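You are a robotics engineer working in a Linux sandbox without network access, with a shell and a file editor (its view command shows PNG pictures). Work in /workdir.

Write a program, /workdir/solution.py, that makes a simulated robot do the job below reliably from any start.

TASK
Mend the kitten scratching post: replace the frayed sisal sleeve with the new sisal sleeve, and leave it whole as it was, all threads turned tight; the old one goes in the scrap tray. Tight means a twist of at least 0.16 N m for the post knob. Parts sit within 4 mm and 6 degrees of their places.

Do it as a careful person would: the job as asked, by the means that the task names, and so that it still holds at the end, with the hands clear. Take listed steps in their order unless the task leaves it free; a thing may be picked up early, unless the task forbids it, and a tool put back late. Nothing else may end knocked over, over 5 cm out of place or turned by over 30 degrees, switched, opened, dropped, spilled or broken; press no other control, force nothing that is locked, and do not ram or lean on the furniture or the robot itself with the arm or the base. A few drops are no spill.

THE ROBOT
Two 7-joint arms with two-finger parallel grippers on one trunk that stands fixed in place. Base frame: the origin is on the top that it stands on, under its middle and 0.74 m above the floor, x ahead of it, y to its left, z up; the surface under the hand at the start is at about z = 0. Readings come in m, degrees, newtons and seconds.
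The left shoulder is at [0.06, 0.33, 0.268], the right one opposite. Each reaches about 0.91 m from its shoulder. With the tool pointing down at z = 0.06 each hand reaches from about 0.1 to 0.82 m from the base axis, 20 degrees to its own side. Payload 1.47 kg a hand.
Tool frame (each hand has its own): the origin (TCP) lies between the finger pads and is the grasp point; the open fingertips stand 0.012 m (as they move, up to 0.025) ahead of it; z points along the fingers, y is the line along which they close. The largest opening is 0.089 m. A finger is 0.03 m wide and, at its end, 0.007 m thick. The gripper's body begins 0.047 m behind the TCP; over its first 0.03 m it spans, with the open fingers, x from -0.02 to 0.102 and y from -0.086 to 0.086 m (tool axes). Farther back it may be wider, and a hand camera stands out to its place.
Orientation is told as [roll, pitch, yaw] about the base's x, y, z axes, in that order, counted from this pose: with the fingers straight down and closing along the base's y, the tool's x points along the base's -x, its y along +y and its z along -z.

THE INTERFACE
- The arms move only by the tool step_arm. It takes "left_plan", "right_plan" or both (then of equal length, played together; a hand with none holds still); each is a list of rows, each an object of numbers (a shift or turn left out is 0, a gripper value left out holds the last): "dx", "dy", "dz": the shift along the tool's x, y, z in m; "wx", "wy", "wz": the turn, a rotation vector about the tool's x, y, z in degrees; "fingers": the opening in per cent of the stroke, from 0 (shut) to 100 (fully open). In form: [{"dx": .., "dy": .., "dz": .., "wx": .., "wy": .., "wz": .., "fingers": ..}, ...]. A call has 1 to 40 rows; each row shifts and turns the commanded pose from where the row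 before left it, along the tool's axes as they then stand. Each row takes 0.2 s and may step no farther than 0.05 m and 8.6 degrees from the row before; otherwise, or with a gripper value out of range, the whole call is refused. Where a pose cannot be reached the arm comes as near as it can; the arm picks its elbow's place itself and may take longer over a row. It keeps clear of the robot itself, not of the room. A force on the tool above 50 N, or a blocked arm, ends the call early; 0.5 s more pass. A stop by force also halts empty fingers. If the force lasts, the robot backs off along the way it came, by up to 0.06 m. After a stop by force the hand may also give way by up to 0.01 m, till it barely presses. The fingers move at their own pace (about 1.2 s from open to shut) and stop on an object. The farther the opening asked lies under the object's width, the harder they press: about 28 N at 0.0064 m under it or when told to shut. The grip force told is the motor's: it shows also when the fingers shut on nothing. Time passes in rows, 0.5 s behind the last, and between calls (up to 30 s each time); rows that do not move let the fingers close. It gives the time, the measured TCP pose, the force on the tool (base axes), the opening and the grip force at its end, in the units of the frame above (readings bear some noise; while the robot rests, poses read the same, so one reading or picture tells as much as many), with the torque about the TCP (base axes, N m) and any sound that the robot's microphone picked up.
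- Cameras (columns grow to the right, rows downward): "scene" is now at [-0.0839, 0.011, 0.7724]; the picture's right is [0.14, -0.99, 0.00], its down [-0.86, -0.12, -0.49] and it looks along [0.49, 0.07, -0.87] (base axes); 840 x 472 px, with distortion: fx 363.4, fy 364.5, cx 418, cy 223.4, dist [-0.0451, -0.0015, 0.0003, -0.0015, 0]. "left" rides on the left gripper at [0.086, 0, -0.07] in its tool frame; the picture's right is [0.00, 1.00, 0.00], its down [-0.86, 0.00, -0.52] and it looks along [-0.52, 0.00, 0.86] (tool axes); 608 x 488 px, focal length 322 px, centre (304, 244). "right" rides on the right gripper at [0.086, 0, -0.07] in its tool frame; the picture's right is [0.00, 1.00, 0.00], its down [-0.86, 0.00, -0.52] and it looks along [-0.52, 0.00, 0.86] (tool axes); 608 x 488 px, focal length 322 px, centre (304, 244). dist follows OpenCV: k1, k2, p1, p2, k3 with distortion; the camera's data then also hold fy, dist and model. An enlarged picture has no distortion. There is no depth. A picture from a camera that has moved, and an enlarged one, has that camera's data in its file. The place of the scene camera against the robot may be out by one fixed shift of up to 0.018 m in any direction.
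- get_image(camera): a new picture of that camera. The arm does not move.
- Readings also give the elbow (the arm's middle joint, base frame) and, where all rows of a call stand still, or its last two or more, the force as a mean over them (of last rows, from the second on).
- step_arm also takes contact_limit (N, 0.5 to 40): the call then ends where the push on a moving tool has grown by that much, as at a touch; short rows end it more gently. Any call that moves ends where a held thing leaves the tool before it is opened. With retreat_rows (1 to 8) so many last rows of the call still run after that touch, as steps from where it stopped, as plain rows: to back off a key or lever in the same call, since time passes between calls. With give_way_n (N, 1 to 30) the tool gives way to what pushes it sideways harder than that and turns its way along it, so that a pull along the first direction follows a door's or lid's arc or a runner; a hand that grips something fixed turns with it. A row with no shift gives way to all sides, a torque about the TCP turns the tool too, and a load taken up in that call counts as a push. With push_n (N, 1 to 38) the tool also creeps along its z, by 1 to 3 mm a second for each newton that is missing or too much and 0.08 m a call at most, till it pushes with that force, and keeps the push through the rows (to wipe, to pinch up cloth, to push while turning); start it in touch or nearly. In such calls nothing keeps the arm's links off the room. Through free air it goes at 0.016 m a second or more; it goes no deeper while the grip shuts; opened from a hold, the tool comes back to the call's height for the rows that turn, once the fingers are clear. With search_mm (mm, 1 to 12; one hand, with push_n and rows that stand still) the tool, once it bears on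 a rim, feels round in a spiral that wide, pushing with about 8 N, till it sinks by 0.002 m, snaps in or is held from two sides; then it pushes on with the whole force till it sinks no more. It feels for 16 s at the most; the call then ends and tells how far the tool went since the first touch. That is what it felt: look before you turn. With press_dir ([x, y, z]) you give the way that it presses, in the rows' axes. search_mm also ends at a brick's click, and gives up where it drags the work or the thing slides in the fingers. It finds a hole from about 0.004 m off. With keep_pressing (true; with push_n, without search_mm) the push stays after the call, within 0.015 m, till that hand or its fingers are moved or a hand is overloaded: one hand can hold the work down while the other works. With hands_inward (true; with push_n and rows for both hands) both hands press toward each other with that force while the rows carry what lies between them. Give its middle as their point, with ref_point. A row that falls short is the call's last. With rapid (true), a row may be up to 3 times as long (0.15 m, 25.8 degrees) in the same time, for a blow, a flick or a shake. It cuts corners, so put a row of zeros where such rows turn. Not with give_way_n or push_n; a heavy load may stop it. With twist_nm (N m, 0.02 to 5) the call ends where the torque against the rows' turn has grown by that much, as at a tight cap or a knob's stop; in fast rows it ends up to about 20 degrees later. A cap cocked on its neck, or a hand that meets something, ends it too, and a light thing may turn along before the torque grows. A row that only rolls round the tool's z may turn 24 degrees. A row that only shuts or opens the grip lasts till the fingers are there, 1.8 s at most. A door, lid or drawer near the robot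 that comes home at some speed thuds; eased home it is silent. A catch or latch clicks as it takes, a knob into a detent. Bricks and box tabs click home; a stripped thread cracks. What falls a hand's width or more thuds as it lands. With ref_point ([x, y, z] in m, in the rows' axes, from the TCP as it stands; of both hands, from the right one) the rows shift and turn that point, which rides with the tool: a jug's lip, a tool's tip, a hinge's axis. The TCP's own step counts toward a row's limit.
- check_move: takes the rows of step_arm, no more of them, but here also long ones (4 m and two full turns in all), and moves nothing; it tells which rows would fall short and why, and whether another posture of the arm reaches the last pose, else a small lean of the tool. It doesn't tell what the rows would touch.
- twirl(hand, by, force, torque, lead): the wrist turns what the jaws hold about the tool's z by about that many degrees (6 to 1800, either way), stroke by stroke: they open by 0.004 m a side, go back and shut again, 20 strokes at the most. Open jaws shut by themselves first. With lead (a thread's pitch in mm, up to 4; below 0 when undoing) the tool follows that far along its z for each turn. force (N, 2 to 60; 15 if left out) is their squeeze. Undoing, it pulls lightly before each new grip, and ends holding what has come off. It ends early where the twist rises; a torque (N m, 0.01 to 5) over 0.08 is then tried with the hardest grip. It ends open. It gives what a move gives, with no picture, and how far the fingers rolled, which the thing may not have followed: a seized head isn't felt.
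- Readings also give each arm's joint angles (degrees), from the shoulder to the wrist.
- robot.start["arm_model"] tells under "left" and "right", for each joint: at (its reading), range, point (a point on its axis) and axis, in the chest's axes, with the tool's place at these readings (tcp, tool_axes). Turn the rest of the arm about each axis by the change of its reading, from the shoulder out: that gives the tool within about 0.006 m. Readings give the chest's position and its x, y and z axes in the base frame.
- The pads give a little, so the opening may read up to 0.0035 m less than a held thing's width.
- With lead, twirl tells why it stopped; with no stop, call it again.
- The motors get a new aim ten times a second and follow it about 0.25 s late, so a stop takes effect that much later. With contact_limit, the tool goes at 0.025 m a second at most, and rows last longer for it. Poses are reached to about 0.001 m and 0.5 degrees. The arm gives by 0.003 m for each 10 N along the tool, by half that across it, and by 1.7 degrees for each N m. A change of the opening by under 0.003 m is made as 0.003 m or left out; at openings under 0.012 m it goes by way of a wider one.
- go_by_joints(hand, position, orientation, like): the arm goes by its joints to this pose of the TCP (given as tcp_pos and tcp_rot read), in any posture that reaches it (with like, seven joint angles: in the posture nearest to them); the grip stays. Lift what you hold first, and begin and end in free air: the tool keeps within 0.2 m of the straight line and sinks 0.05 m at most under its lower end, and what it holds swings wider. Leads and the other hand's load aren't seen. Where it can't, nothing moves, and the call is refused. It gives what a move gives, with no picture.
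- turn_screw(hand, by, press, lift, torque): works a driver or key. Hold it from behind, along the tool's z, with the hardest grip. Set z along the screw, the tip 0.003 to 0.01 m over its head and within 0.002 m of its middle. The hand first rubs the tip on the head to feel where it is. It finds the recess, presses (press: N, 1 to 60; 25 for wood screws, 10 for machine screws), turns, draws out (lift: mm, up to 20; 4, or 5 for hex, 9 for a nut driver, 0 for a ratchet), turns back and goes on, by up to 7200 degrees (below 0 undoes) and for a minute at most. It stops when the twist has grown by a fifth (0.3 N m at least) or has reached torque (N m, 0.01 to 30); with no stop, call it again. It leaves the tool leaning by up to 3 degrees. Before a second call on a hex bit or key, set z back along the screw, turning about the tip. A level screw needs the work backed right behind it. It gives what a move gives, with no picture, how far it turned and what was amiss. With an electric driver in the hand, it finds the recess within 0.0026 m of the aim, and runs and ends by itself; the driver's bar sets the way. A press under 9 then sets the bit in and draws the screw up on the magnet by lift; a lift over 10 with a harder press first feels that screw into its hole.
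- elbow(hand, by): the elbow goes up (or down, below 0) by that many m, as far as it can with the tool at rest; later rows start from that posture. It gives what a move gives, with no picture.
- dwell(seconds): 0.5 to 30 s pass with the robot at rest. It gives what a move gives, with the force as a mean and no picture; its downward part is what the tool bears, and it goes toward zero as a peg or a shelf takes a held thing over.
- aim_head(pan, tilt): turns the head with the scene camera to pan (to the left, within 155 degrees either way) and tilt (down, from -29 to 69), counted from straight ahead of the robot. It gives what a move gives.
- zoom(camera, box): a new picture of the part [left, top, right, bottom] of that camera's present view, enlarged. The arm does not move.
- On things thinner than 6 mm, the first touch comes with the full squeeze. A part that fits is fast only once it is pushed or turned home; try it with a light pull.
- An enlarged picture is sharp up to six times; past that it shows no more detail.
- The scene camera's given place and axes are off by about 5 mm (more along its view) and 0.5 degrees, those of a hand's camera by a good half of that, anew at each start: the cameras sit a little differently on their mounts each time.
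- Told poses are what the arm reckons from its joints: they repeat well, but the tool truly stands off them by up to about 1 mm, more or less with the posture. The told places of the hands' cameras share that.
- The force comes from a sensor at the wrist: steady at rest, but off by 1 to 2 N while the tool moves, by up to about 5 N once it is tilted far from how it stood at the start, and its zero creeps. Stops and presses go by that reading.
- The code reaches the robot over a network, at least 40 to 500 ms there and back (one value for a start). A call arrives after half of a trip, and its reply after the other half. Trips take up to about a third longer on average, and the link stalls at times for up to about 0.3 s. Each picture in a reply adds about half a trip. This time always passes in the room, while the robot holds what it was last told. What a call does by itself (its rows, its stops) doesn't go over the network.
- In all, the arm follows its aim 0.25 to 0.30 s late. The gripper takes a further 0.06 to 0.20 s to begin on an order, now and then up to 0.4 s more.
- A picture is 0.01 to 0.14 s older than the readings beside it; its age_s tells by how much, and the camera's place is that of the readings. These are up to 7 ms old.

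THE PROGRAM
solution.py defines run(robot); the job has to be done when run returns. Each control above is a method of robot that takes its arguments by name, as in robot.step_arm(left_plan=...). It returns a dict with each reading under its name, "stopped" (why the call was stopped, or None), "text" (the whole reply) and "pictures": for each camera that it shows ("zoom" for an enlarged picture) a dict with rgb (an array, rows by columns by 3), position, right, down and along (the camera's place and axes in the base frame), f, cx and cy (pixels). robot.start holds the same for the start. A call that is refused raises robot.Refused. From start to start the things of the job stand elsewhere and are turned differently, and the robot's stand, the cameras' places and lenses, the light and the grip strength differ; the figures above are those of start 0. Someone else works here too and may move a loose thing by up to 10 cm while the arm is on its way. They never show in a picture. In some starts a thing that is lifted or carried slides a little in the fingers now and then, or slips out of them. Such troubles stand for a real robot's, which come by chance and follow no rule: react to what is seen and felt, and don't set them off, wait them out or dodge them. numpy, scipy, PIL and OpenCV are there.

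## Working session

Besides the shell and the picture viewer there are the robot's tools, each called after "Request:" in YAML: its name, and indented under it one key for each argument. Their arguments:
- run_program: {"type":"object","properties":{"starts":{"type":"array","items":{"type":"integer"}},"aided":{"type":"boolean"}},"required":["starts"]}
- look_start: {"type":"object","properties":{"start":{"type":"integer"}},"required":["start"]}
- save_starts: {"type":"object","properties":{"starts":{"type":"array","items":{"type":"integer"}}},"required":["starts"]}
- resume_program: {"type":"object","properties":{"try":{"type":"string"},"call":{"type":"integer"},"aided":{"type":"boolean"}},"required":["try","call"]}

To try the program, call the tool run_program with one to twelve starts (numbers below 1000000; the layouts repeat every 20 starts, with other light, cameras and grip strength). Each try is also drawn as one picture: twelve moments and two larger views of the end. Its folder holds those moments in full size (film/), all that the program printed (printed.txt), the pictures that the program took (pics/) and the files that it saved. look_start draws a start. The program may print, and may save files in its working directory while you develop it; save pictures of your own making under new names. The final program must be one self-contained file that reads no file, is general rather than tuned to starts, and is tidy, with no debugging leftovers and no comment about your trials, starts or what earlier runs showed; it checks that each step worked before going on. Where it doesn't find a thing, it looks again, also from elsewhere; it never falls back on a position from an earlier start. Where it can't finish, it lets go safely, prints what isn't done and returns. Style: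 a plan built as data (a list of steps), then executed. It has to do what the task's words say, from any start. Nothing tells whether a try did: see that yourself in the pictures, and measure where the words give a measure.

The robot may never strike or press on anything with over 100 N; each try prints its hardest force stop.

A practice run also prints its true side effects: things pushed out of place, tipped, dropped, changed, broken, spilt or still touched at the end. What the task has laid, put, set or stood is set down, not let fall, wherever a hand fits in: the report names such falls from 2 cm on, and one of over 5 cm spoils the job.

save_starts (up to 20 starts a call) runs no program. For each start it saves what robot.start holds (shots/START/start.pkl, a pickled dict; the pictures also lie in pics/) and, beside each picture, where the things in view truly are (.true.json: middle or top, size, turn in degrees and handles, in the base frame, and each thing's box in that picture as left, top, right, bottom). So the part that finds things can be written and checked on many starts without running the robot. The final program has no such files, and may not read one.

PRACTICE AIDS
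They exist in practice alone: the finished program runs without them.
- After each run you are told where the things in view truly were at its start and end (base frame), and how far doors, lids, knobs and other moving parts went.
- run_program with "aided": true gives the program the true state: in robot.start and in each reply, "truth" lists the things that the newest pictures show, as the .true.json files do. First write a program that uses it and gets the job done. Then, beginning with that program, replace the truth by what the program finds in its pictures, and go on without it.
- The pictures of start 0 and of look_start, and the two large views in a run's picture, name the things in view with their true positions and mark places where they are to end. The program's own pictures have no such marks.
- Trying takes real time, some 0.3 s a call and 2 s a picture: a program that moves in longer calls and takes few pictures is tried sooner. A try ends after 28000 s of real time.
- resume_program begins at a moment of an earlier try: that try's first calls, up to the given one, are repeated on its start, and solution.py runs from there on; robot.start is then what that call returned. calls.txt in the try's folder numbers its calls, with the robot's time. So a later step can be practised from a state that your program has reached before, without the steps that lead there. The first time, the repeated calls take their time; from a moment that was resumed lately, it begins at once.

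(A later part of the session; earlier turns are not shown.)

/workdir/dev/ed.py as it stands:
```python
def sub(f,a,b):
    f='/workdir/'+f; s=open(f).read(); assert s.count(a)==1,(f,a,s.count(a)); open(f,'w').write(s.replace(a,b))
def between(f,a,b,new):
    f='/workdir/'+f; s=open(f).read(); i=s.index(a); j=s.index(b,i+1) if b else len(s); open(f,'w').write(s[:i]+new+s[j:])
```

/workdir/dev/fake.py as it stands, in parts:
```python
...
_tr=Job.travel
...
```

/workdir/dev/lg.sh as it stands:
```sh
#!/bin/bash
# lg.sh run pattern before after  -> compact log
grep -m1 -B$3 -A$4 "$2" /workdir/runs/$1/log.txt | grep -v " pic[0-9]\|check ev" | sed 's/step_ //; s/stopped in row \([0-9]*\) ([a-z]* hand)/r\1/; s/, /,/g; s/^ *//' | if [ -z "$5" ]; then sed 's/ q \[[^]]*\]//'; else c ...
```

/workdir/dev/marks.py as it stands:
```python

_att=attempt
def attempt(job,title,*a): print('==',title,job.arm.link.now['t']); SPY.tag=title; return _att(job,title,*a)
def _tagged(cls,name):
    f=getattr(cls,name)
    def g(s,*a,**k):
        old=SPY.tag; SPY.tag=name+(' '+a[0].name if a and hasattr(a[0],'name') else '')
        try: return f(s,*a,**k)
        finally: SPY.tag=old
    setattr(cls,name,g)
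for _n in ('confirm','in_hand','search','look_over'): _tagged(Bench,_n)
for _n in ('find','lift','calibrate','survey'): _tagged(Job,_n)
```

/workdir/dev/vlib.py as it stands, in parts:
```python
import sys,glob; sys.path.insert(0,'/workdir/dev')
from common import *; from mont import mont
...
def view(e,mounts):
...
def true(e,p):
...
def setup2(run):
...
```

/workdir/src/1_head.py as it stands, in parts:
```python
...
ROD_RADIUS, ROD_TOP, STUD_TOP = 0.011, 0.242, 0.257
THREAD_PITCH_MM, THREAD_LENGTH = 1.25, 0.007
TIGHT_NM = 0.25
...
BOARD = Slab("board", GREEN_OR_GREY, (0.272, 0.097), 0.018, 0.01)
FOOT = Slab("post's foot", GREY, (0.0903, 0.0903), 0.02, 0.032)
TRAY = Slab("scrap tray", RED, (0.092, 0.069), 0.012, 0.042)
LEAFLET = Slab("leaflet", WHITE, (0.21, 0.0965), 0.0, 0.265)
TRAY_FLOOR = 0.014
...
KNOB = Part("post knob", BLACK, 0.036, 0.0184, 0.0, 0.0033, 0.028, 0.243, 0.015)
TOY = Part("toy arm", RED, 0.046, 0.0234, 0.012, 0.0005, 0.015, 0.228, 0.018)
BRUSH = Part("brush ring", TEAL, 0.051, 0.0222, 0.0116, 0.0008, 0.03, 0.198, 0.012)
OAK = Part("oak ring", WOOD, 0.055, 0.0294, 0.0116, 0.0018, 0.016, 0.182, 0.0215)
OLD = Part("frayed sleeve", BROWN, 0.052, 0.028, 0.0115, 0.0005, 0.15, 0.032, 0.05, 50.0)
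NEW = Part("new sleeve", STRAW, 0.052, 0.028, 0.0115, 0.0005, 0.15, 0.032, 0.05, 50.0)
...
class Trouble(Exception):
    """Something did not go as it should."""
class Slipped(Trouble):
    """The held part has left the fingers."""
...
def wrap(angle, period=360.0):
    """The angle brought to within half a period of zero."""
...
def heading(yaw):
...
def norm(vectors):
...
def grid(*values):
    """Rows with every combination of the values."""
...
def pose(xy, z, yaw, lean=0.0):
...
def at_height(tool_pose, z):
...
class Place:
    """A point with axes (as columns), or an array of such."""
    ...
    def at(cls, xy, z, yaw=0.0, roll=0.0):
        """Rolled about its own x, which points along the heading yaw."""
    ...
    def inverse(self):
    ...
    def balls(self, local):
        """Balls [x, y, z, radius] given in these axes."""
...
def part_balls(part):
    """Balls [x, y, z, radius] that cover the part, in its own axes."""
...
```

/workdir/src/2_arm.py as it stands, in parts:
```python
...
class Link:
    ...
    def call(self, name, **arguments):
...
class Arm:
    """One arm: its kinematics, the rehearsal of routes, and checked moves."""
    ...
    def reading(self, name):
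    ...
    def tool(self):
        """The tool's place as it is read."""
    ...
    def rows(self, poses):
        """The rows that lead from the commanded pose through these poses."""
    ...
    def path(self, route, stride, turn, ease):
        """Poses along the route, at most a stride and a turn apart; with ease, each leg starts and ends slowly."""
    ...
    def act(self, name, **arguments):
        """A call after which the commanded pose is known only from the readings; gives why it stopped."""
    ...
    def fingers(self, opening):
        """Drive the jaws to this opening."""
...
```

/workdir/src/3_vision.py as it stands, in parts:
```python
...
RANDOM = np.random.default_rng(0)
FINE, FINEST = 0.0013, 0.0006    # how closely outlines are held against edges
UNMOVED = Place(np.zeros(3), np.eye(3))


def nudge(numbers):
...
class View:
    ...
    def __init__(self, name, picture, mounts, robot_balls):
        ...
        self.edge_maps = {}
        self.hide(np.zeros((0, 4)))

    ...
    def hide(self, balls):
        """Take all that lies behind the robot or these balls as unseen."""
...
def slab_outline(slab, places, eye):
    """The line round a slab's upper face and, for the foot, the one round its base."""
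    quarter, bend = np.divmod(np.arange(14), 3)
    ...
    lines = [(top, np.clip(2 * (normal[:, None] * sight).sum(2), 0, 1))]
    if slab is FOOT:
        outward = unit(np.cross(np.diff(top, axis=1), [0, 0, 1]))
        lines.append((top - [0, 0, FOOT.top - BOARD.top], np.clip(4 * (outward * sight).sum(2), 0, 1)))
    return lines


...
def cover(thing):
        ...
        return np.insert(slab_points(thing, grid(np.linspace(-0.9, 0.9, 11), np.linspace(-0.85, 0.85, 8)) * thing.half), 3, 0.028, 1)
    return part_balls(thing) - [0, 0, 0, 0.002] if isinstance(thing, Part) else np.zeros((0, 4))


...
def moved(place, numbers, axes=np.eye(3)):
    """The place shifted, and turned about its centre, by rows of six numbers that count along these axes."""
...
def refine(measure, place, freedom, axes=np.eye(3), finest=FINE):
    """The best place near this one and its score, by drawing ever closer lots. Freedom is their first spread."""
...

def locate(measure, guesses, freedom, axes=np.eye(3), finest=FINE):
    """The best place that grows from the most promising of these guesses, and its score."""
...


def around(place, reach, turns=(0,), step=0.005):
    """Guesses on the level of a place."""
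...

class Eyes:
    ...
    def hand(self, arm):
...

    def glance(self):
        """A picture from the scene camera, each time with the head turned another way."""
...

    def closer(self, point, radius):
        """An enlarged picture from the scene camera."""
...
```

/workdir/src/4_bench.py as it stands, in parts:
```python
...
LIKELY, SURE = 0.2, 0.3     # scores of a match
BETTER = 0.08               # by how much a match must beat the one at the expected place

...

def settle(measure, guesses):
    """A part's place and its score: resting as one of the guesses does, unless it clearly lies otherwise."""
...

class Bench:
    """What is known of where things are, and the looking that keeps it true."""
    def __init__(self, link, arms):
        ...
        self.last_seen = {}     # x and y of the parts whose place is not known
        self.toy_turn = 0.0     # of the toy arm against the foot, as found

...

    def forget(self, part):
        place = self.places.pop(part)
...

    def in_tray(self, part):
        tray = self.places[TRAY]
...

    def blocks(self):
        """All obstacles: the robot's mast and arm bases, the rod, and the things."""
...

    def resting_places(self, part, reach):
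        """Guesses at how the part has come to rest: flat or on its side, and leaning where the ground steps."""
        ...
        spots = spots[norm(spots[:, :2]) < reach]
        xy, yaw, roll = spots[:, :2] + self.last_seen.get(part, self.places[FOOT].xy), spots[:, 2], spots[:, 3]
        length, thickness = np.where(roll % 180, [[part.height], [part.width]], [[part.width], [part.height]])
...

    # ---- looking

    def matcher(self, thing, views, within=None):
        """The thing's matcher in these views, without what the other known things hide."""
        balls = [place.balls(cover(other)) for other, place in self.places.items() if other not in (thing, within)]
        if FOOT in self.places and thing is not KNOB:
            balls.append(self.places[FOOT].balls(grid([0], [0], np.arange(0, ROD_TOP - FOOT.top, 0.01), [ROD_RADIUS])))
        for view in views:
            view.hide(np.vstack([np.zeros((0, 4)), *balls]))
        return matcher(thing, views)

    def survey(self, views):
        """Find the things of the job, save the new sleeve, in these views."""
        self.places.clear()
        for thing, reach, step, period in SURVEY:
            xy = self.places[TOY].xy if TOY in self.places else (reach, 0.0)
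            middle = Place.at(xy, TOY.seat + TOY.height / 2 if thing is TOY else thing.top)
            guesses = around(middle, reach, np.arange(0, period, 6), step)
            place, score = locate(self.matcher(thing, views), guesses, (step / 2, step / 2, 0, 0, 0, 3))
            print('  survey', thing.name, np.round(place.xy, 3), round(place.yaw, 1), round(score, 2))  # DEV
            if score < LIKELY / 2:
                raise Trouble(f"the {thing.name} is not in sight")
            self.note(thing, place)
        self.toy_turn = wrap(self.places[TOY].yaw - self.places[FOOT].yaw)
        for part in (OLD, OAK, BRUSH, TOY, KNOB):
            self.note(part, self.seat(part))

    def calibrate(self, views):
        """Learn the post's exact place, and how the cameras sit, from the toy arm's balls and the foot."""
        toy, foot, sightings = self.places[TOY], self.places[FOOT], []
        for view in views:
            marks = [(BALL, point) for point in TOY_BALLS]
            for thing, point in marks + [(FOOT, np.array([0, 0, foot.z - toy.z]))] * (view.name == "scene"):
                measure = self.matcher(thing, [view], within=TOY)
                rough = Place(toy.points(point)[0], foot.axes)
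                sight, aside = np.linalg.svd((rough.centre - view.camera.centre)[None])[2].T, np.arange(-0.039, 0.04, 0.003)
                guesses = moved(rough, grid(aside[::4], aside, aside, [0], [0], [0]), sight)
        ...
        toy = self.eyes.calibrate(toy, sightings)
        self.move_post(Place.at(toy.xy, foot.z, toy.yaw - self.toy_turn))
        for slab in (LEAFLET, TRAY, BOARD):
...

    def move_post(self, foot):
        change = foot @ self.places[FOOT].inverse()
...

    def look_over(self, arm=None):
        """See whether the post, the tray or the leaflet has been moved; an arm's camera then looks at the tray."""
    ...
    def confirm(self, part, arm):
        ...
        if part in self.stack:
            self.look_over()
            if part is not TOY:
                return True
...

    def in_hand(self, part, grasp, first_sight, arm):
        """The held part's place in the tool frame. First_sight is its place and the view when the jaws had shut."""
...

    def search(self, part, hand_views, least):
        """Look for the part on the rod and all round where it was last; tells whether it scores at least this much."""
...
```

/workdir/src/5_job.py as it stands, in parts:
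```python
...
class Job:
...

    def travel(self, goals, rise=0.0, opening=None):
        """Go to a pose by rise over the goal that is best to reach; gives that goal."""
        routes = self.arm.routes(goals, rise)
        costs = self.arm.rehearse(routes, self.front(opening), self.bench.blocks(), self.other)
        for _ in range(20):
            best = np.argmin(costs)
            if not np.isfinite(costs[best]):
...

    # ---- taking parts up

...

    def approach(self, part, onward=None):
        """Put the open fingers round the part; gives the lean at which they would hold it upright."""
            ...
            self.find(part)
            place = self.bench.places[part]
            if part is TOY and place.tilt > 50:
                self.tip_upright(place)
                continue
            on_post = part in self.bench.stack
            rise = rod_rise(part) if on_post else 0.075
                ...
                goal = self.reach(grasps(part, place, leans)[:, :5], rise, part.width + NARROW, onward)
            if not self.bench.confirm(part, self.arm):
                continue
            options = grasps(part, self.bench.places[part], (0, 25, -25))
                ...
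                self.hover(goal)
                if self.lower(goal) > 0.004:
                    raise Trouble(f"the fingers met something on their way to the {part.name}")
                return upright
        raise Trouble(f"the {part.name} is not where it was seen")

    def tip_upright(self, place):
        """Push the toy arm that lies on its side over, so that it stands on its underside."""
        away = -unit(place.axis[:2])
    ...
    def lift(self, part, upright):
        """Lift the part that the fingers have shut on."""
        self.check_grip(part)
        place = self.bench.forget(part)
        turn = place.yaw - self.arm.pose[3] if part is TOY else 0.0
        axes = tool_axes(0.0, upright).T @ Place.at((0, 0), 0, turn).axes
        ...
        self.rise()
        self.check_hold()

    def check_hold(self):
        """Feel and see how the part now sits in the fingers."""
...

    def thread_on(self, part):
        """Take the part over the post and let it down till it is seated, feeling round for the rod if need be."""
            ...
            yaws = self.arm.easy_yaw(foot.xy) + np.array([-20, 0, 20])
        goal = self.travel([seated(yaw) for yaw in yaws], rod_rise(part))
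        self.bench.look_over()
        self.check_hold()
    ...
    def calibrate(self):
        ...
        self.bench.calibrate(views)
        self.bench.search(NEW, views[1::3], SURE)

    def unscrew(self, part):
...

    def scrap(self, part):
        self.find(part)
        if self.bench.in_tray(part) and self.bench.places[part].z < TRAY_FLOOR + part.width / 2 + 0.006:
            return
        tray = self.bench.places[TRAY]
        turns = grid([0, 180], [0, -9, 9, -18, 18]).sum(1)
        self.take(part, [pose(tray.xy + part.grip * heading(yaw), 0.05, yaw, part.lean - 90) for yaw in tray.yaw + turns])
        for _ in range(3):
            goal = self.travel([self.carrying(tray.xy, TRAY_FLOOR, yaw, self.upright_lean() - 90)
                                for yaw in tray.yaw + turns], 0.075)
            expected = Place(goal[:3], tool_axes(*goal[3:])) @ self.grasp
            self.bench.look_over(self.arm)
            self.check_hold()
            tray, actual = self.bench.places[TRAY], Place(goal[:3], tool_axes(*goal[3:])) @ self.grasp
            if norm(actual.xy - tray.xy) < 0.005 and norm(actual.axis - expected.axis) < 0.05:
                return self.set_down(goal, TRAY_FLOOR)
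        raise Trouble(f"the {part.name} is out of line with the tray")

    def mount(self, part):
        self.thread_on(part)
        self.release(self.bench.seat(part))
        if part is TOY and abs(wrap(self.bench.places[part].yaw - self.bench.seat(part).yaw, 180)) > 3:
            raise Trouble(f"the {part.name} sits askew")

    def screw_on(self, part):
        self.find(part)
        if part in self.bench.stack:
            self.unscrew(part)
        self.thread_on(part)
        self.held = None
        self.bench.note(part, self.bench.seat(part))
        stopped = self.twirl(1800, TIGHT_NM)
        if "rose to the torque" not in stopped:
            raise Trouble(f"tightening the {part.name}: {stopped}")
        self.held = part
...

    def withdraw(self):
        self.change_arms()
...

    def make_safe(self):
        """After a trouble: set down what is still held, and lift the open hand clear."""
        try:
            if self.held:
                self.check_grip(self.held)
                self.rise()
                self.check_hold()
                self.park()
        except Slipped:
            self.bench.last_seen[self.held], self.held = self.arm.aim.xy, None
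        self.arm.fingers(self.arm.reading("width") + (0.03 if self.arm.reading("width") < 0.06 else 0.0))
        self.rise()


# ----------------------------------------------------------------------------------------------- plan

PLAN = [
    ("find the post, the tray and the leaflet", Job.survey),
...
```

View /tmp/m.png

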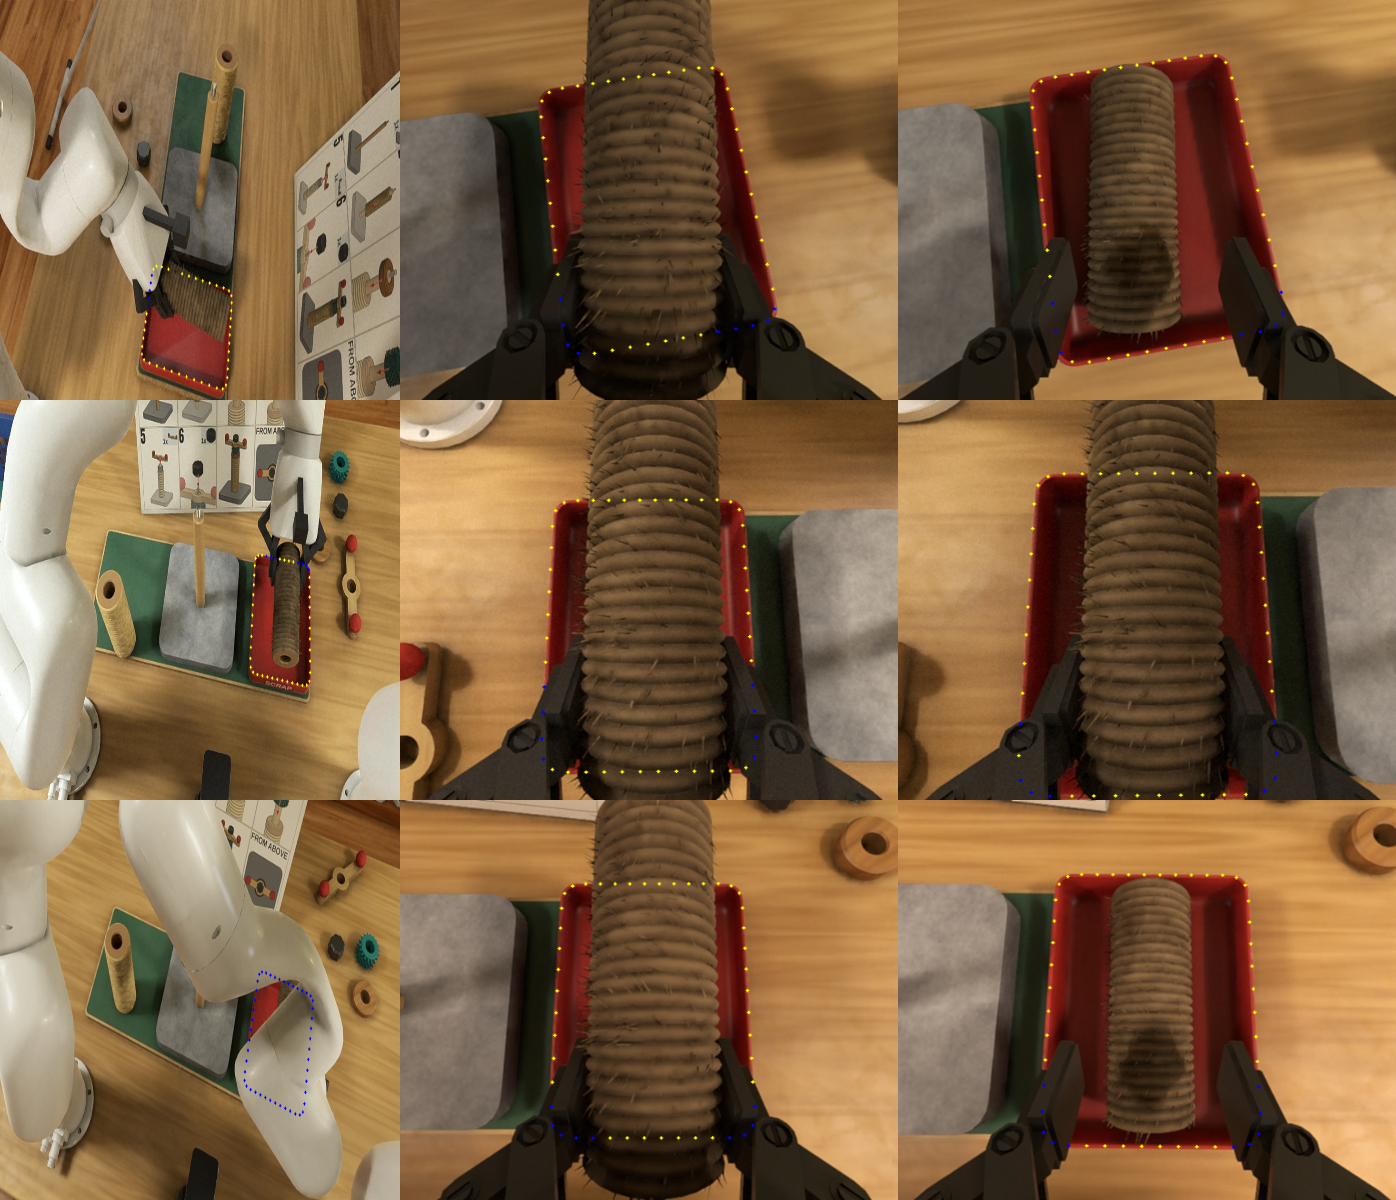

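```bash
cd /workdir && cat > /tmp/e1.py <<'EOF'
import sys; sys.path.insert(0,'/workdir/dev')
from ed import *
V,B,J='src/3_vision.py','src/4_bench.py','src/5_job.py'
sub(V,'''and, for the foot, the one round its base."""''','''and, for those on the board, the one round its base."""''')
sub(V,'''    if slab is FOOT:
        outward''','''    if slab in (FOOT, TRAY):
        outward''')
sub(V,"top - [0, 0, FOOT.top - BOARD.top]","top - [0, 0, slab.top - BOARD.top]")
sub(V,"UNMOVED = Place(np.zeros(3), np.eye(3))\n","UNMOVED = Place(np.zeros(3), np.eye(3))\nNO_BALLS = np.zeros((0, 4))\n")
sub(V,"self.hide(np.zeros((0, 4)))","self.hide(NO_BALLS)")
sub(V,"else np.zeros((0, 4))","else NO_BALLS")
between(V,"def locate(","def around(",'''def best_of(finds):
    """Of pairs of a place and its score, the one that scores highest."""
    return max(finds, key=lambda find: find[1], default=(None, -1.0))


def locate(measure, guesses, freedom, axes=np.eye(3), finest=FINE):
    """The best place that grows from the most promising of these guesses, and its score."""
    def rate(places, tolerance):
        return np.concatenate([measure(places[i:i + 2000], tolerance) for i in range(0, len(places.z), 2000)])

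    spread, count, finds = np.median(freedom[:3]), len(guesses.z), []
    guesses = guesses[np.repeat(np.argsort(-rate(guesses, 1.5 * spread))[:30 + count // 50], 30)]
    guesses = moved(guesses, RANDOM.standard_normal((len(guesses.z), 6)) * freedom, axes)
    scores = rate(guesses, max(0.7 * spread, finest))
    while len(finds) < min(3 + count // 10000, 8) and scores.max() > -1:
        guess = guesses[np.argmax(scores)]
        finds.append(refine(measure, guess, np.multiply(freedom, 0.6), axes, finest))
        scores[(norm(guesses.centre - guess.centre) < 3 * spread) & (guesses.axis @ guess.axis > 0.9)] = -1
    return best_of(finds)


''')
between(V,"    def glance(self):","    def closer(",'''    def scene(self):
        self.wide = self.view("get_image", "scene")
        return self.wide

    def glance(self):
        """A picture from the scene camera, each time with the head turned another way."""
        pan, tilt = next(self.glances)
        if self.wide:
            self.link.call("aim_head", pan=pan, tilt=tilt)
        return self.scene()

''')

sub(B,"BETTER = 0.08  ","BETTER = 0.12  ")
between(B,"def settle(","class Bench","")
sub(B,"        self.toy_turn = 0.0 ","        self.doubts = []        # places at which a part was sought in vain\n        self.toy_turn = 0.0 ")
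sub(B,'''    def in_tray(self''','''    def doubt(self, part):
        self.doubts.append(self.forget(part))

    def in_tray(self''')
sub(B,"def resting_places(self, part, reach):","def resting_places(self, part, middle, reach):")
sub(B,"spots[:, :2] + self.last_seen.get(part, self.places[FOOT].xy), spots","spots[:, :2] + middle, spots")
sub(B,"def matcher(self, thing, views, within=None):","def matcher(self, thing, views, within=None, load=NO_BALLS):")
sub(B,"without what the other known things hide.","without what the other known things and a hand's load hide.")
sub(B,"np.vstack([np.zeros((0, 4)), *balls])","np.vstack([load, *balls])")
between(B,"    def look_over(","    def in_hand(",'''    def look_over(self, arm, load):
        """See whether the post, the tray or the leaflet has been moved."""
        views = [self.eyes.scene(), self.eyes.hand(arm)]
        for slab in (LEAFLET, TRAY, FOOT):
            known = self.places[slab]
            measures = [self.matcher(slab, [view], load=load) for view in views[:1 if slab is LEAFLET else 2]]
            staying = max(measure(known[None], FINE)[0] for measure in measures)
            guesses = around(known, 0.12, np.arange(-30, 31, 6), 0.008)
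            place, score = best_of(locate(measure, guesses, ON_LEVEL) for measure in measures)
            print('  over', slab.name, '%.2f %.2f' % (staying, score), *np.round(1000 * (place.xy - known.xy), 1), round(wrap(place.yaw - known.yaw), 1), 'MOVED' * int(score > max(staying + BETTER, SURE)))  # DEV
            if score > max(staying + BETTER, SURE):
                self.shift(slab, place)

    def settle(self, part, measure, guesses):
        """The part's place and its score. It rests as one of the guesses does, unless the ground is uneven."""
        place, score = locate(measure, guesses, ON_LEVEL)
        rim = (part.width / 2 + 0.003) * heading(np.arange(0, 360, 30))
        if np.ptp(self.floor(place.balls(part_balls(part))[:, None, :2] + rim)) == 0:
            return place, score
        return recheck(measure, place, place[None], ANY_WAY)

    def confirm(self, part, arm):
        """With the hand over the part, see where exactly that is by now; tells whether it is in sight."""
        known, measure = self.forget(part), self.matcher(part, [self.eyes.hand(arm)])
        turns = [0] if known.tilt < 1 and part is not TOY else np.arange(-24, 25, 8)
        place, score = self.settle(part, measure, around(known, 0.015, turns))
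        if score < SURE + BETTER:
            other, other_score = self.settle(part, measure, self.resting_places(part, known.xy, 0.13))
            if other_score > max(score + BETTER, SURE):
                place, score = other, other_score
        print('  confirm', part.name, round(score, 2), np.round(place.centre, 4), round(place.tilt), round(place.yaw, 1))  # DEV
        self.note(part, place)
        if score < LIKELY:
            self.doubt(part)
        return part in self.places

    def stays(self, part, arm):
        """With the open fingers round the part, tell whether that is still in its place."""
        known = self.places[part]
        place, score = recheck(self.matcher(part, [self.eyes.hand(arm)]), known, around(known, 0.1), ON_LEVEL)
        if score > SURE and norm(place.xy - known.xy) > 0.004:
            self.note(part, place)
        return self.places[part] is known

''')
between(B,"    def search(",None,'''    def search(self, part, views, middle):
        """Look for the part on the rod and all round this middle; gives its likeliest place with its score."""
        match = self.matcher(part, views)

        def measure(places, tolerance):
            doubts = sum((norm(places.centre - doubted.centre) < 0.02) & (abs(places.axis @ doubted.axis) > 0.9)
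                         for doubted in self.doubts)
            return match(places, tolerance) - BETTER * doubts

        top = max([FOOT.top] + [other.seat + other.height for other in self.stack])
        heights = np.arange(KNOB.seat if part is KNOB else min(top, ROD_TOP), STUD_TOP, 0.004) + part.height / 2
        on_rod = Place.at(self.places[FOOT].xy, *grid(heights, np.arange(0, 180, 6) if part is TOY else [0]).T)
        place, score = best_of([self.settle(part, measure, self.resting_places(part, middle, 0.4)),
                                locate(measure, on_rod, np.multiply(ON_LEVEL, 0.4))])
        print('  search', part.name, round(score, 2), np.round(place.centre, 4), round(place.tilt), round(place.yaw, 1))  # DEV
        return place, score


''')
between(B,"    def move_post(","    def look_over(","")
sub(B,'''    def forget(self''','''    def shift(self, slab, place):
        """Note a slab's new place; the foot takes along what is on its rod, and the tray what is in it."""
        change = place @ self.places[slab].inverse()
        riders = self.stack if slab is FOOT else [OLD] if slab is TRAY and self.in_tray(OLD) else []
        for thing in (*riders, slab):
            self.note(thing, change @ self.places[thing])

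    def forget(self''')
s=open('/workdir/'+B).read().replace("self.move_post(","self.shift(FOOT, "); open('/workdir/'+B,'w').write(s)

between(J,"    # ---- taking parts up","    def approach(",'''    # ---- looking

    def look_over(self):
        self.bench.look_over(self.arm, self.arm.tool.balls(self.front()))

    def confirm(self, part):
        """With the hand over the part, see where it is; a round part on the rod is wherever the post is."""
        if part in self.bench.stack:
            self.look_over()
            if part is not TOY:
                return True
        return self.bench.confirm(part, self.arm)

    def find(self, part):
        """A part whose place is not known is looked for from more and more sides."""
        if part is self.held or part in self.bench.places:
            return
        views, finds = [], []
        for xy in self.bench.lookouts(part):
            try:
                self.reach([pose(xy, 0.36, yaw, -20) for yaw in range(0, 360, 30)])
            except NoWay:
                continue
            views.append(self.bench.eyes.hand(self.arm))
            if len(views) > 1:
                finds.append(self.bench.search(part, views[-2:], xy))
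            if best_of(finds)[1] > SURE:
                break
        place, score = best_of(finds)
        if score < LIKELY / 2:
            raise Trouble(f"the {part.name} is nowhere to be seen")
        self.bench.note(part, place)

    # ---- taking parts up

''')
sub(J,'''            if not self.bench.confirm(part, self.arm):
                continue''','''            if not self.confirm(part):
                continue''')
sub(J,'''                if self.lower(goal) > 0.004:
                    raise Trouble(f"the fingers met something on their way to the {part.name}")
                return upright
        raise Trouble(f"the {part.name} is not where it was seen")''','''                if self.lower(goal) > 0.004:
                    self.rise()
                    self.bench.doubt(part)
                elif on_post or self.bench.stays(part, self.arm):
                    return upright
                self.rise()
        raise Trouble(f"the fingers do not get round the {part.name}")''')
sub(J,'''        self.check_grip(part)
        place = self.bench.forget(part)
''','''        place = self.bench.places[part]
        self.bench.doubt(part)
        self.check_grip(part)
        self.bench.doubts.clear()
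''')
sub(J,"if not self.bench.confirm(part, self.arm):\n            raise","if not self.confirm(part):\n            raise")
sub(J,"self.bench.look_over(self.arm)\n","self.look_over()\n")
s=open('/workdir/'+J).read().replace("self.bench.look_over()","self.look_over()"); open('/workdir/'+J,'w').write(s)
sub(J,"        self.bench.search(NEW, views[1::3], SURE)\n","")
EOF
python3 /tmp/e1.py && cat > /tmp/t4.py <<'EOF'
exec(open('/workdir/dev/vlib.py').read())
L,b=setup2('016_start9'); M=b.eyes.mounts
e=L[52]
for p in (KNOB,TOY,BRUSH,OLD): b.note(p,true(e,p))
b.note(NEW,b.seat(NEW)); b.note(OAK,true(e,OAK))
for part in (OAK,KNOB,TOY,BRUSH):
  T=b.forget(part); print(part.name,T.centre)
  for ii in ((50,51),(51,53),(53,55),(55,57)):
    t=time.time(); b.search(part,[view(L[i],M) for i in ii],T.xy+.03); print('   ',round(time.time()-t,1))
  b.note(part,T)
EOF
OMP_NUM_THREADS=1 python3 /tmp/t4.py | paste -s | sed 's/\t  *search/\n  /g'
```

```text
oak ring [0.631 0.202 0.008]
   oak ring 0.48 [0.632 0.202 0.008] 0 1.9	    2.2
   oak ring 0.47 [0.632 0.202 0.008] 0 -1.4	    2.2
   oak ring 0.39 [0.632 0.201 0.008] 0 -1.9	    2.1
   oak ring 0.36 [0.632 0.204 0.008] 0 5.5	    2.1	post knob [0.539 0.168 0.014]
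   post knob 0.53 [0.538 0.169 0.014] 0 0.8	    1.6
   post knob 0.45 [0.539 0.168 0.014] 0 -2.2	    1.5
   post knob 0.35 [0.54  0.167 0.014] 0 -3.0	    1.6
   post knob 0.28 [0.539 0.169 0.014] 0 -4.2	    1.6	toy arm [0.54  0.268 0.007]
   toy arm 0.61 [0.539 0.269 0.007] 0 45.1	    10.6
   toy arm 0.57 [0.54  0.268 0.007] 0 45.0	    10.6
   toy arm 0.24 [0.539 0.268 0.007] 0 44.7	    11.7	  recheck 0.28 0.31 -3.1 4.2 -4.6 | 5.1 6.8 2.8
   toy arm 0.28 [0.56  0.238 0.007] 0 13.3	    11.1	brush ring [0.419 0.228 0.015]
   brush ring 0.6 [0.419 0.229 0.015] 0 1.2	    1.2
   brush ring 0.5 [0.419 0.229 0.015] 0 -0.8	    1.2
   brush ring 0.31 [0.42  0.23  0.015] 0 4.5	    1.4
   brush ring 0.44 [0.419 0.23  0.015] 0 3.9	    1.4
```

```bash
cd /workdir && dev/lg.sh 016_start1 "== screw the post" 0 34 | cut -c1-230 | grep -v recheck; dev/lg.sh 016_start1 "== unscrew" 0 24 | grep twirl | cut -c1-250
```

```text
== screw the post knob on tight 683.0
#225 r t691.6 [0.501,-0.2487,0.1031] [0.0,0.1,-179.4] F [0.1,-0.1,-0.3] w 0.0641 0.2 
confirm post knob 0.36 [ 0.4992 -0.249   0.014 ] 0 -48.8
#227 r t693.6 [0.4985,-0.2495,0.1032] [0.0,0.2,176.1] F [0.2,0.1,-0.7] w 0.0641 0.0 
#228 r t697.5 [0.4991,-0.2488,0.0282] [0.0,0.1,176.1] F [0.1,-0.1,-0.1] w 0.0641 0.1 
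#229 r t699.3 [0.4992,-0.2487,0.0284] [-0.1,0.2,176.2] F [0.2,0.0,-0.1] w 0.0379 27.7 
#231 r t702.4 [0.4988,-0.2491,0.0907] [0.0,0.2,176.2] F [0.1,-0.3,-0.9] w 0.0379 27.2 
T post knob [0.5,-0.249,0.077] -45.0 0
T post knob [0.5,-0.249,0.076] -45.0 0
#234 r t709.6 [0.289,0.07,0.3233] [-0.1,0.4,-100.0] F [-0.2,-0.4,-0.7] w 0.0379 27.4 
T post knob [0.29,0.071,0.309] 39.0 0
#237 r t712.7 [0.2893,0.0697,0.323] [0.2,-0.1,-99.6] F [0.0,-0.5,-0.7] w 0.0379 27.8 
#238 r t715.0 [0.2897,0.0694,0.2883] [0.1,-0.1,-99.6] F [-0.2,-0.2,-0.7] w 0.0379 27.4 
T post knob [0.29,0.071,0.274] 39.0 0
#239 r t716.1 [0.2897,0.0694,0.289] [0.1,-0.1,-100.1] F [0.1,0.1,-1.1] w 0.0379 27.2 
T post knob [0.29,0.071,0.275] 39.0 0
#240 r t718.7 [0.2899,0.0689,0.2783] [0.1,-0.1,-100.1] F [0.7,-0.9,-0.5] w 0.0379 27.6 r8: TOUCH
T oak ring [0.291,0.07,0.19] 21.0 0
T grooming brush ring [0.291,0.07,0.213] -126.0 0
T post knob [0.29,0.07,0.264] 39.0 0
seated -0.7
#241 twirl r t784.5 [0.2903,0.0701,0.2753] [0.2,-0.4,79.5] F [0.1,-0.1,-0.4] w 0.0569 0.0  fingers rolled: 1080.0 strokes: 7
#40 twirl r t161.0 [0.29,0.0699,0.2751] [0.2,-0.6,29.8] F [0.3,-0.4,-0.6] w 0.0569 0.1  fingers rolled: -840.0 strokes: 6
#41 twirl r t223.7 [0.2899,0.07,0.2781] [-0.2,0.2,30.8] F [-0.3,-0.5,-0.5] w 0.0569 0.1  fingers rolled: -720.0 strokes: 5
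#42 twirl r t284.4 [0.29,0.0699,0.2851] [0.3,-0.2,30.9] F [-0.4,-0.6,-1.2] w 0.0379 27.1 it has come off its thread and is still held fingers rolled: -720.0 strokes: 5
```

```bash
cd /workdir && cat dev/fake.py dev/truth_bench.py | cut -c1-220
```

```text
# crude kinematic stand-in for the robot, to shake out coding errors and route planning.  fake.py v|q starts...
exec(open('/workdir/dev/vlib.py').read()); exec(open('/workdir/dev/truth_bench.py').read())
class Fake:
    class Refused(Exception): pass
    def __init__(s,st):
        s.start,s.T=load(st); s.now=dict(s.start); t=s.T['toy arm']; c=np.array(t['centre'][:2]); s.post=c
        s.T.setdefault('scrap tray inside',dict(centre=[*(c+.198*heading(t['yaw'])),.026],yaw=t['yaw']))
        s.T.setdefault('scratching post leaflet',dict(centre=[*(c+.27*heading(t['yaw']+90)),.026],yaw=t['yaw']))
        s.T.setdefault('new sisal sleeve',dict(centre=[*(c-.17*heading(t['yaw'])),.085],yaw=t['yaw'],tilt=0))
        for p in (KNOB,BRUSH,OAK,OLD): s.T.setdefault(TRUE[p],dict(centre=[*c,p.seat+p.height/2],yaw=t['yaw'],tilt=0))
        s.P={p:true(dict(truth=s.T),p) for p in TRUE}
        s.link=Link(s); s.link.now=s.now; s.A={h:Arm(s.link,h) for h in('left','right')}; s.held=None; s.hook=lambda:None
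    def check_move(s,**k): return {'text':'ok'}
    def grab(s,h):
        a=s.A[h]; p=min((p for p in TRUE if isinstance(p,Part)),key=lambda p:abs(norm(s.P[p].centre-a.tool.centre)-p.grip))
        s.held=(p,a.tool.inverse()@s.P[p]); s.now[h+'_width']=p.width; s.now[h+'_grasp_force']=25
    def twirl(s,hand,by,**k):
        if by<0: s.grab(hand)
        else: s.held=None; s.P[KNOB]=Place.at(s.post,.257); s.now[hand+'_tcp_pos']=np.r_[s.post,.272]
        return dict(s.now,stopped='come off, rose to the torque')
    def step_arm(s,contact_limit=None,give_way_n=None,**k):
        (h,rows),=k.items(); h=h[:-5]; a=s.A[h]
        for r in rows:
            if 'fingers' in r:
                w=r['fingers']*.00089
                if len(r)==1 and w<s.now[h+'_width']-.001: s.grab(h)
                else:
                    if s.held and norm(s.P[s.held[0]].xy-s.post)>.01: p=s.held[0]; s.P[p]=levelled(p,s.P[p],.014*(norm(s.P[p].xy-s.P[TRAY].xy)<.05))
                    s.now[h+'_width']=w; s.held=None; s.now[h+'_grasp_force']=0
            g=lambda *n:np.array([r.get(x,0) for x in n],float)
            t=a.tool@Place(g('dx','dy','dz'),Rotation.from_rotvec(g('wx','wy','wz'),degrees=True).as_matrix())
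            s.now[h+'_tcp_pos']=t.centre; s.now[h+'_tcp_rot']=Rotation.from_matrix(t.axes@np.diag([-1,1,-1])).as_euler('xyz',degrees=True)
            a.aim=t; q,m=a.follow(a.joints,a.pose[None]); s.now[h+'_joint angles']=np.degrees(q[0]); s.now['t']=round(s.now['t']+.2,1)
            if s.held:
                p,gr=s.held; q=s.P[p]=t@gr
                if s.hook(): s.held=None; s.now[h+'_width']=.02; return dict(s.now,stopped='left the tool')
                fl=p.seat+(.007 if p is KNOB else 0) if norm(q.xy-s.post)<.01 else .014 if norm(q.xy-s.P[TRAY].xy)<.05 else 0
                d=fl-q.z+half_height(p,q.axis)
                if contact_limit and d>0:
                    s.now[h+'_tcp_pos']=t.centre+[0,0,d]; s.P[p]=a.tool@gr; return dict(s.now,stopped='as was asked')
        return dict(s.now,stopped=None)
_tr=Job.travel
def travel(s,*a,**k):
    g=_tr(s,*a,**k); print('  go',s.arm.side[0],np.round(g,2).tolist()); return g
Job.travel=travel
if sys.argv[0].endswith('fake.py'):
    for st in map(int,sys.argv[2:]):
        t0=time.time(); f=Fake(st)
        try:
            with quiet() as b: run(f)
        finally: print(st,'\n'.join(l for l in b.getvalue().split('\n') if l and (sys.argv[1]=='v' or not l.startswith(('  ','==')))),f.now['t'],round(time.time()-t0))

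TRUE={KNOB:'post knob',TOY:'toy arm',BRUSH:'grooming brush ring',OAK:'oak ring',OLD:'frayed sisal sleeve',NEW:'new sisal sleeve',TRAY:'scrap tray inside',LEAFLET:'scratching post leaflet'}
class Bench(Bench):
    def __init__(s,link,arms): super().__init__(link,arms); s.eyes=s; s.R=link.robot
    def hand(s,*a): return None
    closer=glance=calibrate=look_over=hand
    def survey(s,v):
        for p in TRUE:
            if p is not NEW: s.places[p]=s.R.P[p]
        t=s.places[TOY]; s.places[FOOT]=Place.at(t.xy,FOOT.top,t.yaw); s.places[BOARD]=Place.at(t.xy,BOARD.top,t.yaw)
    def confirm(s,p,arm):
        q=s.R.P[p]
        if norm(q.centre-s.places[p].centre)>.015: print('MOVED',p.name); s.forget(p); return False
        s.places[p]=q; return True
    def in_hand(s,p,g,f,arm): return g
    def search(s,p,views,least): s.places[p]=s.R.P[p]; return True
    def height_off(s,p,arm): return 0
_att=attempt
def attempt(job,title,*a): print('==',title); return _att(job,title,*a)
```

```bash
cd /workdir && dev/lg.sh 016_start1 "#241 twirl" 0 14 | cut -c1-230 | grep -v recheck; grep -h "twirl" runs/016_start[09]/log.txt | sed 's/ q \[[^]]*\]//' | cut -c1-220
```

```text
#241 twirl r t784.5 [0.2903,0.0701,0.2753] [0.2,-0.4,79.5] F [0.1,-0.1,-0.4] w 0.0569 0.0  fingers rolled: 1080.0 strokes: 7
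T new sisal sleeve [0.29,0.07,0.107] 155.0 0
T post knob [0.29,0.07,0.26] 38.0 0
#242 twirl r t849.8 [0.2902,0.0698,0.2729] [-0.1,-0.3,89.5] F [-0.4,-0.7,-0.7] w 0.0569 0.2  fingers rolled: 890.0 strokes: 6
T new sisal sleeve [0.29,0.071,0.107] 155.0 0
T post knob [0.29,0.07,0.257] -131.0 0
#243 twirl r t885.3 [0.2901,0.0691,0.2725] [-0.3,0.5,-111.6] F [-0.4,-0.6,-0.4] w 0.0564 0.1 the twist at the wrist rose to the torque asked for fingers rolled: 189.0 strokes: 4
T toy arm [0.291,0.07,0.248] 90.0 0
T post knob [0.29,0.07,0.257] 45.0 0
#244 r t886.6 [0.2901,0.0691,0.2725] [-0.3,0.5,-111.6] F [-0.4,-0.4,-0.3] w 0.0497 0.1 
#245 r t888.8 [0.2907,0.0693,0.3105] [-0.3,0.5,-111.6] F [0.0,-0.3,-0.3] w 0.0497 0.0 
   #40 twirl r t150.9 [0.2906, 0.0697, 0.2753] [0.7, 0.1, 29.3] F [-0.3, 0.0, 0.0] w 0.0568 0.1  fingers rolled: -840.0 strokes: 6
   #41 twirl r t214.8 [0.2903, 0.0702, 0.2774] [-0.6, 0.5, 29.7] F [-0.1, 0.0, -0.2] w 0.0568 0.0  fingers rolled: -720.0 strokes: 5
   #42 twirl r t276.1 [0.29, 0.0702, 0.2845] [0.0, 0.1, 29.9] F [-0.1, 0.4, -0.3] w 0.0381 28.0 it has come off its thread and is still held fingers rolled: -720.0 strokes: 5
   #42 twirl l t157.9 [0.4704, 0.0105, 0.2751] [-0.6, 0.3, -60.3] F [0.2, 0.0, 0.2] w 0.057 0.1  fingers rolled: -840.0 strokes: 6
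   #43 twirl l t221.2 [0.4701, 0.0104, 0.278] [-0.1, 0.1, -60.3] F [0.1, 0.1, 0.1] w 0.057 0.0  fingers rolled: -720.0 strokes: 5
   #44 twirl l t281.3 [0.4692, 0.0106, 0.285] [0.7, -0.4, -70.7] F [0.1, 0.1, -0.2] w 0.0381 26.9 it has come off its thread and is still held fingers rolled: -710.0 strokes: 5
```

```bash
cd /workdir && cat > /tmp/e2.py <<'EOF'
import sys; sys.path.insert(0,'/workdir/dev')
from ed import *
V,B,J='src/3_vision.py','src/4_bench.py','src/5_job.py'
sub(B,"    def in_hand(",'''    def over_seat(self, part, arm):
        """How far over its seat a part on the rod is seen to be."""
        seat = self.seat(part)
        guesses = Place.at(seat.xy, seat.z + np.arange(-0.003, 0.016, 0.001))
        place, score = locate(self.matcher(part, [self.eyes.hand(arm)]), guesses, (0.0002, 0.0002, 0.001, 0, 0, 0))
        print('  over seat', round(score, 2), np.round(1000 * (place.centre - seat.centre), 1))  # DEV
        return place.z - seat.z

    def in_hand(''')
sub(J,'''        goal = self.travel([seated(yaw) for yaw in yaws], rod_rise(part))
''','''        goal = self.travel([seated(yaw) for yaw in yaws], rod_rise(part), in_order=part is TOY)
''')
sub(J,'''    def travel(self, goals, rise=0.0, opening=None):
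        """Go to a pose by rise over the goal that is best to reach; gives that goal."""''','''    def travel(self, goals, rise=0.0, opening=None, in_order=False):
        """Go to a pose by rise over the goal that is best to reach (in order: the first in reach); gives that goal."""''')
sub(J,'''self.bench.blocks(), self.other)
''','''self.bench.blocks(), self.other)
        costs += 100 * in_order * (np.arange(len(routes)) // len(Arm.DETOURS))
''')
between(J,"    def scrap(","    def withdraw(",'''    def scrap(self, part):
        self.find(part)
        if not self.bench.lies_in_tray(part):
            self.lay_in_tray(part)
            self.look_over()
        if not self.bench.lies_in_tray(part):
            raise Trouble(f"the {part.name} does not lie in the tray")

    def mount(self, part):
        self.thread_on(part)
        self.release(self.bench.seat(part))
        if part is TOY and self.bench.toy_askew > 2.5:
            raise Trouble(f"the {part.name} sits askew")

    def screw_on(self, part):
        self.find(part)
        if part in self.bench.stack:
            self.unscrew(part)
        if self.bench.toy_askew > 2.5:
            self.mount(TOY)
        self.thread_on(part)
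        self.held, start = None, self.arm.aim.z
        self.bench.note(part, self.bench.seat(part))
        stopped = self.twirl(1800, TIGHT_NM)
        if "rose to the torque" not in stopped:
            raise Trouble(f"tightening the {part.name}: {stopped}")
        advance = start - self.arm.aim.z
        self.rise()
        if advance < THREAD_LENGTH / 2 or self.bench.over_seat(part, self.arm) > THREAD_LENGTH - 0.002:
            raise Trouble(f"the {part.name} has jammed above its seat")
        if self.confirm(TOY) and self.bench.toy_askew > 5:
            raise Trouble(f"the {TOY.name} has turned with the {part.name}")

''')
sub(J,"    def thread_on(",'''    def lay_in_tray(self, part):
        """Lay a sleeve lengthwise in the scrap tray."""
        tray, turns = self.bench.places[TRAY], grid([0, 180], [0, -9, 9, -18, 18]).sum(1)
        self.take(part, [pose(tray.xy + part.grip * heading(yaw), 0.05, yaw, part.lean - 90) for yaw in tray.yaw + turns])
        for _ in range(3):
            lean = self.upright_lean() - 90
            goal = self.travel([self.carrying(tray.xy, TRAY_FLOOR, yaw, lean) for yaw in tray.yaw + turns], 0.075)
            self.check_hold()
            self.look_over()
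            tray = self.bench.places[TRAY]
            off = self.carrying(tray.xy, TRAY_FLOOR, goal[3], self.upright_lean() - 90) - goal
            if norm(off[:3]) < 0.004 and abs(off[4]) < 3 and abs(wrap(goal[3] - tray.yaw, 180)) < 20:
                return self.set_down(goal, TRAY_FLOOR)
        raise Trouble(f"the {part.name} is out of line with the tray")

    def thread_on(''')
sub(J,'''        self.look_over()
        self.check_hold()
        goal = min(''','''        self.check_hold()
        self.look_over()
        goal = min(''')
sub(B,"    def blocks(self):",'''    def lies_in_tray(self, part):
        """Whether the part rests on the tray's floor."""
        return self.in_tray(part) and self.places[part].z < TRAY_FLOOR + part.width / 2 + 0.006

    @property
    def toy_askew(self):
        """How far the toy arm is turned from the way it was found."""
        return abs(wrap(self.places[TOY].yaw - self.seat(TOY).yaw, 180)) if TOY in self.stack else 90.0

    def blocks(self):''')
sub(B,'''        """Note a slab's new place; the foot takes along what is on its rod, and the tray what is in it."""
        change = place @ self.places[slab].inverse()
        riders = self.stack if slab is FOOT else [OLD] if slab is TRAY and self.in_tray(OLD) else []
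        for thing in (*riders, slab):''','''        """Note a slab's new place; the foot takes along what is on its rod."""
        change = place @ self.places[slab].inverse()
        for thing in self.stack * (slab is FOOT) + [slab]:''')
between(J,"    def make_safe(","\n\n# -----",'''    def make_safe(self):
        """After a trouble: set down what is still held, if need be right beneath the hand, and lift that clear."""
        try:
            if self.held:
                self.check_grip(self.held)
                self.rise()
                self.check_hold()
                self.park()
        except Trouble as trouble:
            if self.held and not isinstance(trouble, Slipped):
                self.lower(at_height(self.arm.pose, 0.02))
        if self.held:
            self.bench.last_seen[self.held], self.held = self.arm.aim.xy, None
        if self.arm.reading("width") < 0.06:
            self.arm.fingers(self.arm.reading("width") + 0.03)
        self.rise()
''')
EOF
python3 /tmp/e2.py && cat > dev/drops.py <<'EOF'

# deliberate drops (dev): open the fingers at a random moment while a part is carried
_P=0.45
_mv=Arm.move; _tr=Job.travel; _JOB=[None]; _dropped={}
def _travel(s,*a,**k):
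    _JOB[0]=s
    try: return _tr(s,*a,**k)
    finally: _JOB[0]=None
def _move(s,*route,**k):
    global _RNG
    if '_RNG' not in globals(): _RNG=np.random.default_rng(int(np.asarray(s.link.robot.start['pictures']['scene']['rgb'],int).sum()))
    j=_JOB[0]
    if j and j.held and j.held.name in _WHICH and not _dropped.get(SPY.tag) and SPY.tag!='let go safely':
        _dropped[SPY.tag]=True
        if _RNG.random()<_P:
            P=s.path(route,.2*k.get('speed',.15),8.,True); P=P[:min(40,1+int(_RNG.random()*len(P)))]
            s.act('step_arm',**{s.side+'_plan':s.rows(P)}); print('  DROP',j.held.name,np.round(s.aim.centre,3))
            s.fingers(j.held.width+.008); s.fingers(j.held.width-.009); raise Slipped('dropped on purpose')
    return _mv(s,*route,**k)
Arm.move=_move; Job.travel=_travel
_WHICH=[p.name for p in (KNOB,TOY,BRUSH,OAK,OLD,NEW)]
EOF
python3 - <<'EOF'
import sys; sys.path.insert(0,'/workdir/dev')
from ed import *
between('dev/truth_bench.py',"    def confirm(","_att=",'''    def confirm(s,p,arm): s.places[p]=s.R.P[p]; return True
    def stays(s,p,arm): return True
    def in_hand(s,p,g,f,arm): return g
    def search(s,p,views,xy): return s.R.P[p],1
    def over_seat(s,p,arm): return 0
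''')
EOF
OMP_NUM_THREADS=1 python3 dev/fake.py q 0 9 && dev/build.sh dev dev/marks.py
```

```text
0 The scratching post is mended. 292.2 12
9 The scratching post is mended. 306.6 15
```

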